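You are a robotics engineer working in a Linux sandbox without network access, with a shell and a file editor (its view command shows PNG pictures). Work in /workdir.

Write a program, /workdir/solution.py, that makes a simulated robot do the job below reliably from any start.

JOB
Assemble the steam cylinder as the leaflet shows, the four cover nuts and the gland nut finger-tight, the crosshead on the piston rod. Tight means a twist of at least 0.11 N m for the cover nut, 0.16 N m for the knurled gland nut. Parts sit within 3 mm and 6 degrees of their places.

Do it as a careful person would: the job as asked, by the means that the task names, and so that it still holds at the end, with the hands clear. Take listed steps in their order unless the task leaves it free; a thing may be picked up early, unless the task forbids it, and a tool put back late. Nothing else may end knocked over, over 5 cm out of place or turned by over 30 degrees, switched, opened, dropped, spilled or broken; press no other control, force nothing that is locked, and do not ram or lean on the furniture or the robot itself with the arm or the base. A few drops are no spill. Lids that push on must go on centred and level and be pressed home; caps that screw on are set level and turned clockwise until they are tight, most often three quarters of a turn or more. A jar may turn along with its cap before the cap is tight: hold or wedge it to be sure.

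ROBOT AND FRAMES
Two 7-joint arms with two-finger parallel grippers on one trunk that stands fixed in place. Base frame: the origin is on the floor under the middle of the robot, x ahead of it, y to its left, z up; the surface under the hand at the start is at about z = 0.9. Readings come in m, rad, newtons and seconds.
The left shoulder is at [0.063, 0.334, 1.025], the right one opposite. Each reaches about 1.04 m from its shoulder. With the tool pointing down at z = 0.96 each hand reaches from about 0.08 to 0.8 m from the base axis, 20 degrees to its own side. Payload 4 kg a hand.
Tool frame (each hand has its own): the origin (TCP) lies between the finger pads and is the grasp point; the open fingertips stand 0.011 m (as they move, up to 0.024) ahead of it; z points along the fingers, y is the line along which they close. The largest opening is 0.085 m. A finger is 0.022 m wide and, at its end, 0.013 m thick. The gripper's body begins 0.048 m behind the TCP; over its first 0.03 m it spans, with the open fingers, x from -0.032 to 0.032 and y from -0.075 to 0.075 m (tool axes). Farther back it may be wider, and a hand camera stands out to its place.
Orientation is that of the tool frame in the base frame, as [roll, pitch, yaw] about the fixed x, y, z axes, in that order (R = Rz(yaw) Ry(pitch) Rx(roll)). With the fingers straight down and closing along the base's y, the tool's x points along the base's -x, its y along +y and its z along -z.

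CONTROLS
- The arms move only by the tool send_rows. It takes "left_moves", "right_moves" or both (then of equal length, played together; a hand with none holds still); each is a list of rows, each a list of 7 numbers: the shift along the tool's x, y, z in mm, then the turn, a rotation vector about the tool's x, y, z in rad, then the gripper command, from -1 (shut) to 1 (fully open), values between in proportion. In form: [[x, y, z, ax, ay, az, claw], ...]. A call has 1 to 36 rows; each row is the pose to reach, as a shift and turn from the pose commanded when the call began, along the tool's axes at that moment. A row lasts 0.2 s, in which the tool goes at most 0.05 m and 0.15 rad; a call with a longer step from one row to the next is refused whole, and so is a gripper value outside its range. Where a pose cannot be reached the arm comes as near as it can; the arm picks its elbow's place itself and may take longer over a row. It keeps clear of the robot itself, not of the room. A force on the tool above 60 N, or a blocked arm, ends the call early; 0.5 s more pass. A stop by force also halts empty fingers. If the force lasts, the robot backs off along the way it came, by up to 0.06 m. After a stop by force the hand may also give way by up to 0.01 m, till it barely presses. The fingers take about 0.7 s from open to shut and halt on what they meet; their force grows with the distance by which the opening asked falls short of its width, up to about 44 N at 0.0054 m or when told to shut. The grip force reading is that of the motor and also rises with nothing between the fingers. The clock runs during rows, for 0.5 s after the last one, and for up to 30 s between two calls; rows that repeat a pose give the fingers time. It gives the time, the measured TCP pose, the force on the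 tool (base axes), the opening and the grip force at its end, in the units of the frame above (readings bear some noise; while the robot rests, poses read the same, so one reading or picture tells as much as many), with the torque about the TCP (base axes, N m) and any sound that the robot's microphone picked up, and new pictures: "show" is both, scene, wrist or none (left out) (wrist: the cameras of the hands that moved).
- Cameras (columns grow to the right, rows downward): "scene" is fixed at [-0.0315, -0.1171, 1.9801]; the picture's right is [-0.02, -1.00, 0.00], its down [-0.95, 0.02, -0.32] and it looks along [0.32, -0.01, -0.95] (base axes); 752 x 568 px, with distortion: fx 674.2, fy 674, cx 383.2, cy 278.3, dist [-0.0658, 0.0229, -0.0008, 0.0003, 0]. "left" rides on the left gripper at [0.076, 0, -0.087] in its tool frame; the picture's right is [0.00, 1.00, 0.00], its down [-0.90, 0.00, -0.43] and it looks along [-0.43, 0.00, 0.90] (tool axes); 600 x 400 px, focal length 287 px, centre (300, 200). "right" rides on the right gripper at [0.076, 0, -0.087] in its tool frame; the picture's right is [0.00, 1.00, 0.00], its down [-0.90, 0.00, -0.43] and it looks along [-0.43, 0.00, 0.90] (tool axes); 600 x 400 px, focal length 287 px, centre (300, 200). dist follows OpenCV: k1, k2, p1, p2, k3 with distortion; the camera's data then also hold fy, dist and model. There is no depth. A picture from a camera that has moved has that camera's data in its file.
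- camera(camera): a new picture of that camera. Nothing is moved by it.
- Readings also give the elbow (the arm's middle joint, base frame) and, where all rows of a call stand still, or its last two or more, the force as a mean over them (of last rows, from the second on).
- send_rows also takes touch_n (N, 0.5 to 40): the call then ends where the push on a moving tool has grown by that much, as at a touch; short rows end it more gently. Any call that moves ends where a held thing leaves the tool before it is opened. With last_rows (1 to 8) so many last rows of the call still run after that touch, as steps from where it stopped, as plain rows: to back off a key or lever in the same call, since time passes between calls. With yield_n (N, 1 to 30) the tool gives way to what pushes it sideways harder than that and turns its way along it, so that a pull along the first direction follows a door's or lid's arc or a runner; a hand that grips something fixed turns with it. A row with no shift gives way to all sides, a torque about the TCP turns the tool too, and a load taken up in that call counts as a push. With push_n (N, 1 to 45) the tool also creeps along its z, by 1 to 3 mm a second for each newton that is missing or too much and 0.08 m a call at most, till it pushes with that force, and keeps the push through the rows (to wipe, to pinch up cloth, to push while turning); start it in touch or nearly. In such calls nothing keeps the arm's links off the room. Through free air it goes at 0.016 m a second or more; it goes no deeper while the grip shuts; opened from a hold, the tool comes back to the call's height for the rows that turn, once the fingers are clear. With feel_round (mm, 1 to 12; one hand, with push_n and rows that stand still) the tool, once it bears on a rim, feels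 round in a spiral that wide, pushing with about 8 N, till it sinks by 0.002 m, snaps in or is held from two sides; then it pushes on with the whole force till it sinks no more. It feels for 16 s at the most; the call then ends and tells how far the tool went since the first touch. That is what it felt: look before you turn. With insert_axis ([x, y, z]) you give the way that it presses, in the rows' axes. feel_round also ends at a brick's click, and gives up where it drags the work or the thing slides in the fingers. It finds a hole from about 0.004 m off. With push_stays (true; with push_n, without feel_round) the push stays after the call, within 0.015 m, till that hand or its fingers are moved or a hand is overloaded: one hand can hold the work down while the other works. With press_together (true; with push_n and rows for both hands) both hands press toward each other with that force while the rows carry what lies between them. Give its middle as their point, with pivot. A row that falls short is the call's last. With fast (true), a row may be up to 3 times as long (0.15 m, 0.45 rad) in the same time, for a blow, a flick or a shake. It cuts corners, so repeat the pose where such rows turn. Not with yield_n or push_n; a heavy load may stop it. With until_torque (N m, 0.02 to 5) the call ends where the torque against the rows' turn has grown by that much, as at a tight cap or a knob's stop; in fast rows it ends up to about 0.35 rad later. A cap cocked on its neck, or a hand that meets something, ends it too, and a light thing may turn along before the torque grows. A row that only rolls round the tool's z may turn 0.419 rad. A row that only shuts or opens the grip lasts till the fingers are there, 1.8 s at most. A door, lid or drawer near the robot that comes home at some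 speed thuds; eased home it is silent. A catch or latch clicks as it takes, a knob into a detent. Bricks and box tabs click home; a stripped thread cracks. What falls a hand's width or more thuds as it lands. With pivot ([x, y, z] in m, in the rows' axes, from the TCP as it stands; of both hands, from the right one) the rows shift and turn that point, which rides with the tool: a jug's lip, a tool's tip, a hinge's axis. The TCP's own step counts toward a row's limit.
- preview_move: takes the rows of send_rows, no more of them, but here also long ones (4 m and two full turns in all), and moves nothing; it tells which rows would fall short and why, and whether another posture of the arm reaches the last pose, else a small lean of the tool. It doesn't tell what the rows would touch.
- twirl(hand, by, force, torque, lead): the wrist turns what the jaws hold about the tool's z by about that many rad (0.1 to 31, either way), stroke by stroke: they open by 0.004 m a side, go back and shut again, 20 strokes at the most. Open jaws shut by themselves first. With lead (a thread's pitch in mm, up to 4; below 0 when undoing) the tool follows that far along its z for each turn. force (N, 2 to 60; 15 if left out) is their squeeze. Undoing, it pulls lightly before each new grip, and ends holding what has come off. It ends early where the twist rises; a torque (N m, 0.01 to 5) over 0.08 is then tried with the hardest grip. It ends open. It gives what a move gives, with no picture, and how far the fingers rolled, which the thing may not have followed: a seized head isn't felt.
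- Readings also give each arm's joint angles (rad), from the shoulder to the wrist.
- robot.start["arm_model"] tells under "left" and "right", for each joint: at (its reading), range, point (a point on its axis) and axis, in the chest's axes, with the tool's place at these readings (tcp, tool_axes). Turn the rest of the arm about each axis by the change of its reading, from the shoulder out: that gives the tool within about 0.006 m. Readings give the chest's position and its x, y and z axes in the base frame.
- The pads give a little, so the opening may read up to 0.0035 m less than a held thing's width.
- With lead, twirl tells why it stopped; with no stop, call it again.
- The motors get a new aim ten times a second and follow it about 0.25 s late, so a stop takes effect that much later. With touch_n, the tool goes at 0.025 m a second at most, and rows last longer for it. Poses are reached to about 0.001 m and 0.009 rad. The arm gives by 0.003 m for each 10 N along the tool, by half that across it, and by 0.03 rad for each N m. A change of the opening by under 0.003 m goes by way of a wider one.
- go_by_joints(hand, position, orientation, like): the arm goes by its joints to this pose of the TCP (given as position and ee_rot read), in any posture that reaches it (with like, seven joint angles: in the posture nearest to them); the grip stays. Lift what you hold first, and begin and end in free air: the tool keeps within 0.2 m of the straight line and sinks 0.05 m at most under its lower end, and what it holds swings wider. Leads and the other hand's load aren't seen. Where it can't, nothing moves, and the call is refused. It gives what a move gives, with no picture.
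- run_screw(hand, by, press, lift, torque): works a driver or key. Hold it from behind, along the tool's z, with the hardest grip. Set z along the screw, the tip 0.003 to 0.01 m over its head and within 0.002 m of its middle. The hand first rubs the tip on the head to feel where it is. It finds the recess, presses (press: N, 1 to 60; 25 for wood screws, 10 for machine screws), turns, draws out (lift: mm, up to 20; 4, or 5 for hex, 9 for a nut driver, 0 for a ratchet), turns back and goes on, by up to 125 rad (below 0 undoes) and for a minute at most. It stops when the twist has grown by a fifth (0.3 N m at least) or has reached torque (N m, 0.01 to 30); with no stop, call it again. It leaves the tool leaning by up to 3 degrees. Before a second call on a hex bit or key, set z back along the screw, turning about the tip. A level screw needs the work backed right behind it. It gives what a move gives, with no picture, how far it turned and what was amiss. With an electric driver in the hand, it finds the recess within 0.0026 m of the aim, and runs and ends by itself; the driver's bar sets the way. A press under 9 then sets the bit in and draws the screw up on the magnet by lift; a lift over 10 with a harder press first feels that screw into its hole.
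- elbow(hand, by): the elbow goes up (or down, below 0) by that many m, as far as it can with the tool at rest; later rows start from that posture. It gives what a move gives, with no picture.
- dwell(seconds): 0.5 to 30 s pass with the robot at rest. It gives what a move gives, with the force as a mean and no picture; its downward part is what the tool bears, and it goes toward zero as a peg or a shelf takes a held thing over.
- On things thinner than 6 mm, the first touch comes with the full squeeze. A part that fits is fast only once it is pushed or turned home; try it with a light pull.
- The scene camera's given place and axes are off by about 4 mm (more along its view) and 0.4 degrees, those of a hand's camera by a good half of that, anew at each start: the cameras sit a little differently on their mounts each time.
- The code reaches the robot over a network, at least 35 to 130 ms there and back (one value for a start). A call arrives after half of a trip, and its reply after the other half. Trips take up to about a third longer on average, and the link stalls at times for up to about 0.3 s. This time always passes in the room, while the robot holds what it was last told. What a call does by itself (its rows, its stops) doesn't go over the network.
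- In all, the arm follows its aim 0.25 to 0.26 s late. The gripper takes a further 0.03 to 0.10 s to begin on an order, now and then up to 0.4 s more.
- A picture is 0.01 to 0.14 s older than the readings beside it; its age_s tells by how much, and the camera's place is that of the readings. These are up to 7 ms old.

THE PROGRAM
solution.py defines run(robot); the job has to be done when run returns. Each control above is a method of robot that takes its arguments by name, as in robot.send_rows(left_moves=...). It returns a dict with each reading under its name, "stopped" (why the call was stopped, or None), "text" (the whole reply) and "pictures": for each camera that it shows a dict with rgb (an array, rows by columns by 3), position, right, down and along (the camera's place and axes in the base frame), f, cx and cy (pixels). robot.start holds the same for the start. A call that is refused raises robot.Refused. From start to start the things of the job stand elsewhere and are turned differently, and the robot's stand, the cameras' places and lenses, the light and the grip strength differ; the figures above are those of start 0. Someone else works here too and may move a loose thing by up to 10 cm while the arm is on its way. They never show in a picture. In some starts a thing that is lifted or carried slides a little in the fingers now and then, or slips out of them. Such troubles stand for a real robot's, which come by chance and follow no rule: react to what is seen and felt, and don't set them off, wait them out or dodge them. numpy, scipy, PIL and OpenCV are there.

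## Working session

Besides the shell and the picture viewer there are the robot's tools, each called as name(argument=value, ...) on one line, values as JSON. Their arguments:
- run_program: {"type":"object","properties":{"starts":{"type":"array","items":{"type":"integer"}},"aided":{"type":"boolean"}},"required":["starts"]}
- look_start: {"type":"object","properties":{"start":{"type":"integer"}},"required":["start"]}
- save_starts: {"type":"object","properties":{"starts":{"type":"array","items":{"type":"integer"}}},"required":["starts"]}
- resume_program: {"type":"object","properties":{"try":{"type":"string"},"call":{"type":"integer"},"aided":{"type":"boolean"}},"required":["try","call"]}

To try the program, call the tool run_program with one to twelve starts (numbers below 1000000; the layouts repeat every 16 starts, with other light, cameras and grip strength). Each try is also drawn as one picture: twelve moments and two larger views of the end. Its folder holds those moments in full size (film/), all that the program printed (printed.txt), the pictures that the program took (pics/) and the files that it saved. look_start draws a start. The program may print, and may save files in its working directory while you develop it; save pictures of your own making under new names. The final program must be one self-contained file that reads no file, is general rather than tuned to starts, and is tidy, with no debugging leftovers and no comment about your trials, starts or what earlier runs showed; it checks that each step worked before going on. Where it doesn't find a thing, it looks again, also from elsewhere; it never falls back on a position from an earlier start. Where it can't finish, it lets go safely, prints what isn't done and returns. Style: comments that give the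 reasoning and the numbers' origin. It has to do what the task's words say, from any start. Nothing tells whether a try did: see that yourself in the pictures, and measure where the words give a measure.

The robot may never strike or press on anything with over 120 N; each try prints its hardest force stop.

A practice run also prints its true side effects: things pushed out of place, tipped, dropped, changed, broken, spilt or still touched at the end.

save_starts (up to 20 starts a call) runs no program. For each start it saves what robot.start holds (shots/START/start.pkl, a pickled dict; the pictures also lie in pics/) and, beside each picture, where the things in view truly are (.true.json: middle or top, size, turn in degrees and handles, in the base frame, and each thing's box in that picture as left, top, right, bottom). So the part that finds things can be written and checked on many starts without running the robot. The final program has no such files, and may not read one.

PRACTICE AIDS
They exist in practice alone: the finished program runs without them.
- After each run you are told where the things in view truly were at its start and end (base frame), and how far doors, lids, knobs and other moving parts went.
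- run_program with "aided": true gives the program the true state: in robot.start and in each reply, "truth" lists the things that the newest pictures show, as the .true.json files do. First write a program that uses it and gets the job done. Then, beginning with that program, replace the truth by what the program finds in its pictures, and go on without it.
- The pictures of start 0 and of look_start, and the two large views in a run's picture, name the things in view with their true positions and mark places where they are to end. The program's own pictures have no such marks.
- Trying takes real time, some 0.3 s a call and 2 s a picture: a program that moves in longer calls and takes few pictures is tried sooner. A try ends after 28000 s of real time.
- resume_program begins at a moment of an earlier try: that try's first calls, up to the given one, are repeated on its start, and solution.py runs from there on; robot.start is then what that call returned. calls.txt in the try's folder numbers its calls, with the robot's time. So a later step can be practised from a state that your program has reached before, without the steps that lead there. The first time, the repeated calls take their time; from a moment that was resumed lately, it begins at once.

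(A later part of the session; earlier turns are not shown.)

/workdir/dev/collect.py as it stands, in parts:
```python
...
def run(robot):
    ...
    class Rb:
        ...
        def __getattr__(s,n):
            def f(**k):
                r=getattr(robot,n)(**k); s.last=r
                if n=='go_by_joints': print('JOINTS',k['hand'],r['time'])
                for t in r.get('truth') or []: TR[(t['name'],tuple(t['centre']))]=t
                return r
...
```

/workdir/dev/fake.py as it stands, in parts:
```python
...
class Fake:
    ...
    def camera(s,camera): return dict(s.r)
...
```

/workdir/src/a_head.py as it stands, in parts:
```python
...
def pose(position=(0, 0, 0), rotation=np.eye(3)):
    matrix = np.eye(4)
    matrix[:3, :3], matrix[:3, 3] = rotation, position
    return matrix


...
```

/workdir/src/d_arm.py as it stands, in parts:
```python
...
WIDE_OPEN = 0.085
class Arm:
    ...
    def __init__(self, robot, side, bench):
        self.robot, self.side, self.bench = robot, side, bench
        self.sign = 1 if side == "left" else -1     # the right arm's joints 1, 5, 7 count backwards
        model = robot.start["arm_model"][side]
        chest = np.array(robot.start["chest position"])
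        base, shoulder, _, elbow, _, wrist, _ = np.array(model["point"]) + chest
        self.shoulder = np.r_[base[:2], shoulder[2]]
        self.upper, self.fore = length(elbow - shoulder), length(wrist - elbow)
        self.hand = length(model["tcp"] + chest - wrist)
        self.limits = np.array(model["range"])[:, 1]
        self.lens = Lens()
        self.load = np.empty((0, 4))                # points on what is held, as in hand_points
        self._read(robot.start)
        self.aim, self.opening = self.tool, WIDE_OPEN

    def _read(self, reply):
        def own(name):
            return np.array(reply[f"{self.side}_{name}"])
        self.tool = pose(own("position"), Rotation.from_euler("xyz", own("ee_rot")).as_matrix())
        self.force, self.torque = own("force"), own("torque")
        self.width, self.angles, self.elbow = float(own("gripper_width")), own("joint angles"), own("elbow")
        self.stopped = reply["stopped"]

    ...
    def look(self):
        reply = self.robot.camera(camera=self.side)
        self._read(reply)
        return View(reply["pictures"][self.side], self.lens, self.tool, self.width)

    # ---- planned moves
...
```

```bash
cd /workdir && python3 - <<'E'
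import pickle,numpy as np
s=pickle.load(open('shots/0/start.pkl','rb'))
for k,v in s.items():
    if k not in('pictures','text','arm_model','truth'): print(k,v)
for k,v in s['pictures']['left'].items():
    if k!='rgb': print(k,v)
from scipy.spatial.transform import Rotation
for n in range(4):
  s=pickle.load(open(f'shots/{n}/start.pkl','rb'))
  for side in('left','right'):
    p=s['pictures'][side]; R=Rotation.from_euler('xyz',s[side+'_ee_rot']).as_matrix()
    print(n,side,(R.T@(np.array(p['position'])-s[side+'_position'])).round(5),(R.T@np.array([p['right'],p['down'],p['along']]).T).round(4).ravel(),p['f'])
E
cat dev/cal.py; cat dev/fake.py
```

```text
stopped None
time 0.0
left_position [0.4594, 0.0234, 1.1736]
left_ee_rot [-3.142, 0.0, -3.141]
left_force [0.3, 0.4, -0.4]
left_torque [0.0, 0.0, 0.03]
left_gripper_width 0.0855
left_grip_force 0.1
left_joint angles [0.614, 0.504, -0.087, 0.78, 0.044, 1.859, 2.464]
left_elbow [0.2286, 0.2181, 1.3963]
right_position [0.3491, -0.2992, 1.2051]
right_ee_rot [3.141, 0.0, -3.141]
right_force [0.3, 0.1, 0.5]
right_torque [0.02, -0.02, 0.01]
right_gripper_width 0.0849
right_grip_force 0.1
right_joint angles [1.916, -0.452, 1.101, 1.412, 0.428, 1.915, 2.435]
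right_elbow [0.1272, -0.4943, 1.4077]
chest position [0.0001, 0.0001, 1.0247]
chest axes [[1.0, -0.0002, 0.0], [0.0002, 1.0, 0.0], [0.0, 0.0, 1.0]]
position [0.3836 0.0223 1.2618]
right [-0.e+00  1.e+00 -4.e-04]
down [9.028e-01 2.000e-04 4.302e-01]
along [ 4.302e-01 -3.000e-04 -9.028e-01]
f 286.9
cx 300.0
cy 200.0
age_s 0.028
0 left [ 0.0758  -0.00102 -0.0882 ] [-6.000e-04 -9.028e-01 -4.302e-01  1.000e+00 -2.000e-04 -9.000e-04
  8.000e-04 -4.302e-01  9.028e-01] 286.9
0 right [ 0.0746  -0.00011 -0.0856 ] [-8.000e-04 -9.026e-01 -4.305e-01  1.000e+00 -1.000e-04 -1.500e-03
  1.300e-03 -4.305e-01  9.026e-01] 286.9
1 left [ 0.0761  -0.00088 -0.0878 ] [ 6.000e-04 -9.020e-01 -4.317e-01  1.000e+00  7.000e-04  0.000e+00
  3.000e-04 -4.317e-01  9.020e-01] 286.9
1 right [ 0.0751  -0.00039 -0.0861 ] [ 1.100e-03 -9.020e-01 -4.318e-01  1.000e+00  1.000e-03  6.000e-04
 -2.000e-04 -4.318e-01  9.020e-01] 286.9
2 left [ 0.0765   0.00047 -0.0878 ] [ 1.000e-04 -9.027e-01 -4.303e-01  1.000e+00  0.000e+00  2.000e-04
 -2.000e-04 -4.303e-01  9.027e-01] 286.9
2 right [ 0.076   -0.00032 -0.0861 ] [ 0.000e+00 -9.024e-01 -4.308e-01  1.000e+00 -2.000e-04  5.000e-04
 -6.000e-04 -4.308e-01  9.024e-01] 286.9
3 left [ 0.0753   0.00038 -0.088  ] [-8.000e-04 -9.029e-01 -4.298e-01  1.000e+00 -1.100e-03  4.000e-04
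 -9.000e-04 -4.298e-01  9.029e-01] 286.9
3 right [ 0.07621  0.00081 -0.08598] [-1.000e-04 -9.030e-01 -4.297e-01  1.000e+00 -5.000e-04  8.000e-04
 -1.000e-03 -4.297e-01  9.030e-01] 286.9
import pickle,sys,numpy as np,cv2,time
from scipy.optimize import least_squares
from scipy.spatial.transform import Rotation as Rot
np.set_printoptions(precision=4, suppress=True, linewidth=200)
def cam(p,x):
    R=np.stack([p['right'],p['down'],p['along']],1); u,_,v=np.linalg.svd(R); R=u@v
    return p['position']+R@x[:3], R@Rot.from_rotvec(x[3:6]).as_matrix(), p['f']*(1+x[6])
def proj(p,x,P):
    c,R,f=cam(p,x); q=(P-c)@R
    n=q[...,:2]/q[...,2:]
    if len(x)>8: n=n*(1+x[8]*(n**2).sum(-1,keepdims=True))
    return n*f+[p['cx']-0.5,p['cy']-0.5]+(x[9:11] if len(x)>9 else 0)
def back(p,x,uv,z):
    c,R,f=cam(p,x); n=(uv-[p['cx']-0.5,p['cy']-0.5]-(x[9:11] if len(x)>9 else 0))/f
    if len(x)>8:
        n0=n.copy()
        for _ in range(4): n=n0/(1+x[8]*(n**2).sum(-1,keepdims=True))
    d=np.concatenate([n,np.ones_like(n[...,:1])],-1)@R.T
    return c+d*((z-c[2])/d[...,2:])
def calibrate(S,box,nx=8):
    x=np.zeros(nx); res=0.001
    X,Y=np.meshgrid(np.arange(box[0],box[1],res),np.arange(box[2],box[3],res),indexing='ij')
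    for it,rad in enumerate((9,3)):
        O=[];V=[]
        for p in S:
            uv=proj(p,x,np.stack([X,Y,np.full_like(X,0.9+x[7])],-1)).astype(np.float32)
            g=np.log(p['rgb'].astype(np.float32).mean(2)+8)
            m=np.ones((400,600),np.uint8); m[235:]=0; m[235:330,205:395]=1
            o=cv2.remap(g,uv,None,cv2.INTER_CUBIC,borderMode=cv2.BORDER_REPLICATE)
            O.append(cv2.GaussianBlur(o,(0,0),1.0)-cv2.GaussianBlur(o,(0,0),4))
            V.append(cv2.erode(cv2.remap(m,uv,None,cv2.INTER_NEAREST),np.ones((41,41),np.uint8),borderValue=0)>0)
        M=[];h=14
        for i in range(len(S)):
            pts=cv2.goodFeaturesToTrack(np.clip(O[i],-.06,.06),150,0.02,14,mask=V[i].astype(np.uint8),blockSize=15)
            if pts is None: continue
            for b,a in pts[:,0].astype(int):
                for j in range(len(S)):
                    if j==i or not V[j][a,b] or min(a,b)<h+rad or a+h+rad>=X.shape[0] or b+h+rad>=X.shape[1]: continue
                    c=cv2.matchTemplate(O[j][a-h-rad:a+h+rad+1,b-h-rad:b+h+rad+1],O[i][a-h:a+h+1,b-h:b+h+1],cv2.TM_CCOEFF_NORMED)
                    k,l=np.unravel_index(c.argmax(),c.shape)
                    if c[k,l]<0.8 or min(k,l)==0 or max(k,l)==2*rad: continue
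                    w=c[k-1:k+2,l-1:l+2]; g=np.array([w[2,1]-w[0,1],w[1,2]-w[1,0]])/2
                    H=np.array([[w[2,1]+w[0,1]-2*w[1,1],(w[2,2]+w[0,0]-w[0,2]-w[2,0])/4],[0,w[1,2]+w[1,0]-2*w[1,1]]]);H[1,0]=H[0,1]
                    if np.linalg.eigvalsh(H).max()>-0.02: continue
                    d=(np.array([k,l])-rad-np.linalg.solve(H,g))*res
                    P=np.array([X[a,b],Y[a,b],0.9+x[7]])
                    M.append((i,j,*proj(S[i],x,P),*proj(S[j],x,P+[*d,0])))
        M=np.array(M)
        def f(x):
            A=np.zeros((len(M),3));B=A.copy()
            for i,p in enumerate(S):
                m=M[:,0]==i;A[m]=back(p,x,M[m,2:4],0.9+x[7])
                m=M[:,1]==i;B[m]=back(p,x,M[m,4:6],0.9+x[7])
            return (A-B)[:,:2].ravel()*1000
        r=least_squares(f,x,loss='cauchy',f_scale=0.3,x_scale='jac'); x=r.x
        print(len(M),'x',x*1000,'med',np.median(np.abs(r.fun)))
    return x
if __name__=='__main__':
    S=pickle.load(open(sys.argv[1]+'/shots.pkl','rb'))
    box=(0.2,0.8,0.1,0.7)
    t=time.time()
    x=calibrate(S[:8],box); print(time.time()-t)
    calibrate(S[:8],box,11)
    calibrate(S[0:8:2],box);calibrate(S[1:8:2],box);calibrate(S[8:16],(0.2,0.8,-0.2,0.5))
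    np.save(sys.argv[1]+'/x.npy',x)
# kinematic stand-in for quick checks of the planning code
import pickle,json,numpy as np,sys,time
from scipy.spatial.transform import Rotation as Rot
class Fake:
    class Refused(Exception): pass
    def __init__(s,n):
        s.start=pickle.load(open(f'/workdir/shots/{n}/start.pkl','rb')); s.r=dict(s.start)
        s.start['truth']=[t for c in ('scene','left','right') for t in json.load(open(f'/workdir/shots/{n}/pics/000_{c}.true.json'))['things']]
    def send_rows(s,**k):
        for h in ('left','right'):
            if h+'_moves' in k:
                rows=np.array(k[h+'_moves']); R=Rot.from_euler('xyz',s.r[h+'_ee_rot']); prev=np.zeros(7); assert len(rows)<=36
                for row in rows:
                    a=(Rot.from_rotvec(prev[3:6]).inv()*Rot.from_rotvec(row[3:6])).as_rotvec()
                    assert np.linalg.norm(row[:3]-prev[:3])<=50.01 and (np.linalg.norm(a)<=0.15 or (abs(a[:2]).max()<1e-9 and abs(a[2])<0.419)),(row,prev); prev=row
                s.r[h+'_position']=s.r[h+'_position']+R.apply(row[:3]/1000); s.r[h+'_ee_rot']=(R*Rot.from_rotvec(row[3:6])).as_euler('xyz'); s.r[h+'_gripper_width']=(row[6]+1)*0.0425
                s.r['time']+=0.2*len(rows)+0.5
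        return dict(s.r)
    def go_by_joints(s,**k): return dict(s.r)
    def camera(s,camera): return dict(s.r)
if __name__=='__main__':
    import os; os.chdir('/tmp'); g={}; exec(open('/workdir/solution.py').read(),g)
    for n in map(int,sys.argv[1:]): print('--',n); g['run'](Fake(n))
```

```bash
cd /workdir && cat > src/c_view.py <<'E'
class Lens:
    def __init__(self, picture, tool):
        self.mount = np.linalg.inv(tool) @ given_pose(picture)
def given_pose(picture):
    axes = np.stack([picture["right"], picture["down"], picture["along"]], 1)
    return pose(picture["position"], Rotation.from_matrix(axes).as_matrix())
class View:
    def __init__(self, picture, lens, opening):
        self.picture, self.opening = picture, opening
        self.tool = given_pose(picture) @ np.linalg.inv(lens.mount)
E
python3 - <<'E'
import re
p='/workdir/src/d_arm.py'; s=open(p).read()
s=s.replace('''        self.lens = Lens()
''','').replace('''        self.aim, self.opening = self.tool, WIDE_OPEN
''','''        self.aim, self.opening = self.tool, WIDE_OPEN
        self.lens = Lens(robot.start["pictures"][side], self.tool)
''').replace('''        reply = self.robot.camera(camera=self.side)
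        self._read(reply)
        return View(reply["pictures"][self.side], self.lens, self.tool, self.width)
''','''        return View(self.robot.camera(camera=self.side)["pictures"][self.side], self.lens, self.width)
''')
open(p,'w').write(s)
p='/workdir/dev/collect.py'; s=open(p).read()
s=s.replace("r=getattr(robot,n)(**k); s.last=r","r=getattr(robot,n)(**k)\n                if n!='camera': s.last=r")
open(p,'w').write(s)
E
cat src/a_head.py src/b_shapes.py src/c_view.py src/d_arm.py dev/collect.py > solution.py; python3 dev/fake.py 0 | tail -5
```

```text
JOINTS right 70.4
JOINTS right 72.5
JOINTS right 77.4
JOINTS right 80.9
end 100.5 5.385334730148315 6.399101451
```

run_program(starts=[0,2], aided=true)

```text
start 0: the program ran to its end; ended at 123 s after 68 calls; force stops 0; side effects: none; picture: runs/013_start0/film.png
truly, at the start (base frame, m): piston with rod middle [0.52, -0.01, 0.972], turned 79.0 degrees; copper gasket middle [0.308, 0.263, 0.915], turned -93.0 degrees; back cover middle [0.509, 0.263, 0.922], turned 39.0 degrees; neck bush middle [0.303, -0.117, 0.912], turned 125.0 degrees; packing ring middle [0.529, 0.057, 0.904], turned 37.0 degrees; packing ring middle [0.423, 0.0, 0.911], turned 14.0 degrees; crosshead middle [0.36, -0.299, 0.927], turned -66.0 degrees; cover nut middle [0.28, 0.039, 0.904], turned 175.0 degrees; cover nut middle [0.287, -0.216, 0.912], turned -142.0 degrees; cover nut middle [0.276, -0.452, 0.904], turned 173.0 degrees; cover nut middle [0.269, 0.114, 0.904], turned 29.0 degrees; knurled gland nut middle [0.335, -0.395, 0.908], turned 69.0 degrees; cylinder leaflet middle [0.502, -0.28, 1.033], turned -90.0 degrees; ink pad middle [0.686, -0.09, 0.908], turned -90.0 degrees; job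 card middle [0.686, 0.08, 0.9], turned -84.0 degrees; steel parts dish middle [0.726, 0.25, 0.921], turned -90.0 degrees
truly, at the end (base frame, m): piston with rod middle [0.52, -0.01, 0.972], turned 79.0 degrees; copper gasket middle [0.308, 0.263, 0.915], turned -93.0 degrees; back cover middle [0.509, 0.263, 0.922], turned 39.0 degrees; neck bush middle [0.303, -0.117, 0.912], turned 125.0 degrees; packing ring middle [0.529, 0.057, 0.904], turned 37.0 degrees; packing ring middle [0.423, 0.0, 0.911], turned 14.0 degrees; crosshead middle [0.36, -0.299, 0.927], turned -66.0 degrees; cover nut middle [0.28, 0.039, 0.904], turned 175.0 degrees; cover nut middle [0.287, -0.216, 0.912], turned -142.0 degrees; cover nut middle [0.269, 0.114, 0.904], turned 29.0 degrees; knurled gland nut middle [0.335, -0.395, 0.908], turned 69.0 degrees; cylinder leaflet middle [0.502, -0.28, 1.033], turned -90.0 degrees; second fitting bench drawer middle [0.417, -0.223, 0.777], slid to 0.0 (shut 0.0, open 0.445); vice jaw middle [0.211, 0.52, 0.97], slid to 0.0 (shut 0.0, open 0.08); vice screw bar middle [0.136, 0.52, 0.946], turned to 0.0 degrees (shut 0.0, open 200.0); ink pad middle [0.686, -0.09, 0.908], turned -90.0 degrees
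truly, parts that move: vice jaw slides from 0 (shut) to 80 (open) mm: 0 at the start, 0 to 0 on the way, 0 at the end; vice screw bar turns from 0 (shut) to 200 (open) degrees: 0 at the start, 0 to 0 on the way, 0 at the end; second fitting bench drawer slides from 0 (shut) to 445 (open) mm: 0 at the start, 0 to 0 on the way, 0 at the end; left fitting bench drawer slides from 0 (shut) to 445 (open) mm: 0 at the start, 0 to 0 on the way, 0 at the end
JOINTS right 9.1
left tour 38.5 54.23328638076782
left close 78.4 107.49968957901001
True
JOINTS right 96.7
end 122.6 165.0437150001526 6.22029526

start 2: the program ran to its end; ended at 128 s after 69 calls; force stops 0; side effects: none; picture: runs/013_start2/film.png
truly, at the start (base frame, m): piston with rod middle [0.489, 0.339, 0.972], turned -61.0 degrees; copper gasket middle [0.261, 0.41, 0.915], turned -90.0 degrees; back cover middle [0.472, 0.594, 0.922], turned -6.0 degrees; packing ring middle [0.209, 0.218, 0.904], turned 24.0 degrees; packing ring middle [0.321, -0.151, 0.904], turned 133.0 degrees; crosshead middle [0.338, 0.048, 0.926], turned -1.0 degrees; cover nut middle [0.207, 0.138, 0.904], turned 96.0 degrees; cover nut middle [0.264, -0.083, 0.912], turned 154.0 degrees; cover nut middle [0.369, 0.149, 0.909], turned -84.0 degrees; cylinder leaflet middle [0.456, -0.132, 1.033], turned -91.0 degrees; rubber stamp middle [0.636, -0.07, 0.939], turned -90.0 degrees; ink pad middle [0.636, 0.06, 0.908], turned -90.0 degrees; pipe wrench middle [0.803, -0.07, 1.241], turned -161.0 degrees; steel parts dish middle [0.676, 0.4, 0.921], turned -90.0 degrees; job card middle [0.636, 0.23, 0.9], turned -84.0 degrees; second fitting bench drawer middle [0.368, -0.073, 0.777], slid to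 0.0 (shut 0.0, open 0.445)
truly, at the end (base frame, m): piston with rod middle [0.489, 0.339, 0.972], turned -61.0 degrees; copper gasket middle [0.261, 0.41, 0.915], turned -90.0 degrees; back cover middle [0.472, 0.594, 0.922], turned -6.0 degrees; neck bush middle [0.305, -0.206, 0.904], turned -103.0 degrees; packing ring middle [0.209, 0.218, 0.904], turned 24.0 degrees; packing ring middle [0.321, -0.151, 0.904], turned 133.0 degrees; crosshead middle [0.338, 0.048, 0.926], turned -1.0 degrees; cover nut middle [0.207, 0.138, 0.904], turned 96.0 degrees; cover nut middle [0.264, -0.083, 0.912], turned 154.0 degrees; cover nut middle [0.369, 0.149, 0.909], turned -84.0 degrees; knurled gland nut middle [0.251, -0.181, 0.908], turned -94.0 degrees; cylinder leaflet middle [0.456, -0.132, 1.033], turned -91.0 degrees; second fitting bench drawer middle [0.368, -0.073, 0.777], slid to 0.0 (shut 0.0, open 0.445); vice jaw middle [0.161, 0.67, 0.97], slid to 0.0 (shut 0.0, open 0.08); chip brush middle [0.336, -0.51, 0.908], turned 5.0 degrees
truly, parts that move: second fitting bench drawer slides from 0 (shut) to 445 (open) mm: 0 at the start, 0 to 0 on the way, 0 at the end; vice jaw slides from 0 (shut) to 80 (open) mm: 0 at the start, 0 to 0 on the way, 0 at the end; vice screw bar turns from 0 (shut) to 200 (open) degrees: 0 at the start, 0 to 0 on the way, 0 at the end
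JOINTS left 28.2
left tour 51.4 66.24566531181335
left close 87.1 114.3097825050354
True
JOINTS right 107.3
end 127.5 166.80436205863953 6.00714693
```

```bash
cd /workdir && cat dev/mont.py; python3 dev/mont.py runs/013_start2 v/m.png 0,1,2,3,4,5,6,7,8,9,10,11 3 1.0; python3 - <<'E'
import pickle
for i,p in enumerate(pickle.load(open('/workdir/runs/013_start2/shots.pkl','rb'))): print(i,p['side'],p['tag'],p['time'],p['position'])
E
```

```text
import sys,pickle,cv2,numpy as np
# usage: mont.py run out idx(comma) cols scale [rot] [crop x0,y0,x1,y1]
run,out,idx,cols,sc=sys.argv[1:6]
S=pickle.load(open(f'{run}/shots.pkl','rb'))
ids=range(len(S)) if idx=='all' else [int(i) for i in idx.split(',')]
ims=[]
for i in ids:
    im=S[i]['rgb'][:,:,::-1].copy()
    if len(sys.argv)>7:
        x0,y0,x1,y1=map(int,sys.argv[7].split(',')); im=im[y0:y1,x0:x1]
    if len(sys.argv)>6 and sys.argv[6]=='1': im=im[::-1,::-1]
    im=cv2.resize(im,None,fx=float(sc),fy=float(sc),interpolation=cv2.INTER_CUBIC if float(sc)>=1 else cv2.INTER_AREA)
    cv2.putText(im,f"{i} {S[i].get('tag','')}",(5,15),0,0.5,(0,0,255),1)
    ims.append(im)
cols=int(cols)
while len(ims)%cols: ims.append(np.zeros_like(ims[0]))
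cv2.imwrite(out,np.vstack([np.hstack(ims[i:i+cols]) for i in range(0,len(ims),cols)]))
0 left start 0 [0.3107 0.3817 1.2614]
1 right start 0 [ 0.3825 -0.0332  1.2599]
2 right first 6.9 [ 0.2098 -0.3551  1.3074]
3 left first 28.9 [0.1936 0.2003 1.308 ]
4 left tour -0.08 -0.08 0 30.6 [0.1738 0.148  1.2025]
5 left tour -0.05 0.22 45 33.2 [0.2309 0.3776 1.2032]
6 left tour 0.12 0.25 90 35.9 [0.4744 0.488  1.1983]
7 left tour 0 0 90 39.1 [0.3541 0.1275 1.203 ]
8 left tour 0.03 0 180 42.5 [0.4887 0.2295 1.2044]
9 left tour 0.14 -0.02 250 46.0 [0.5116 0.2578 1.2182]
10 left tour 0 0 270 48.0 [0.3531 0.3911 1.1905]
11 left tour -0.1 -0.15 290 51.4 [0.2213 0.1697 1.1843]
12 left close crosshead [0.338, 0.048, 0.926] 61.1 [0.2776 0.0241 1.1075]
13 left close crosshead [0.338, 0.048, 0.926] 64.1 [ 0.3394 -0.0149  1.1058]
14 left close cover nut [0.207, 0.138, 0.904] 66.9 [0.1715 0.0862 1.0844]
15 left close cover nut [0.369, 0.149, 0.909] 69.3 [0.3321 0.0666 1.1643]
16 left close cover nut [0.369, 0.149, 0.909] 72.5 [0.4304 0.0849 1.1639]
17 left close packing ring [0.209, 0.218, 0.904] 77.4 [0.1453 0.2129 1.0827]
18 left close piston with rod [0.489, 0.339, 0.972] 80.8 [0.443  0.273  1.1967]
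19 left close copper gasket [0.261, 0.41, 0.915] 83.5 [0.2164 0.3424 1.1414]
20 left close back cover [0.472, 0.594, 0.922] 87.1 [0.4268 0.5286 1.145 ]
21 right tour -0.1 -0.25 0 93.2 [ 0.1576 -0.0209  1.1791]
22 right tour -0.1 -0.48 -45 95.8 [ 0.1856 -0.1829  1.1829]
23 right tour -0.1 -0.42 -90 98.2 [ 0.256  -0.1953  1.1992]
24 right tour -0.1 -0.4 -180 107.3 [ 0.3021 -0.1705  1.1951]
25 right tour -0.1 -0.3 -270 110.7 [ 0.2549 -0.2259  1.1801]
26 right close cover nut [0.204, -0.274, 0.904] 119.6 [ 0.1712 -0.2212  1.0819]
27 right close neck bush [0.305, -0.206, 0.904] 122.3 [ 0.269  -0.1558  1.0804]
28 right close knurled gland nut [0.251, -0.181, 0.908] 123.7 [ 0.2151 -0.1306  1.0855]
29 right close packing ring [0.321, -0.151, 0.904] 125.1 [ 0.2843 -0.0993  1.0817]
30 right close cover nut [0.264, -0.083, 0.912] 127.5 [ 0.2262 -0.0285  1.0877]
```

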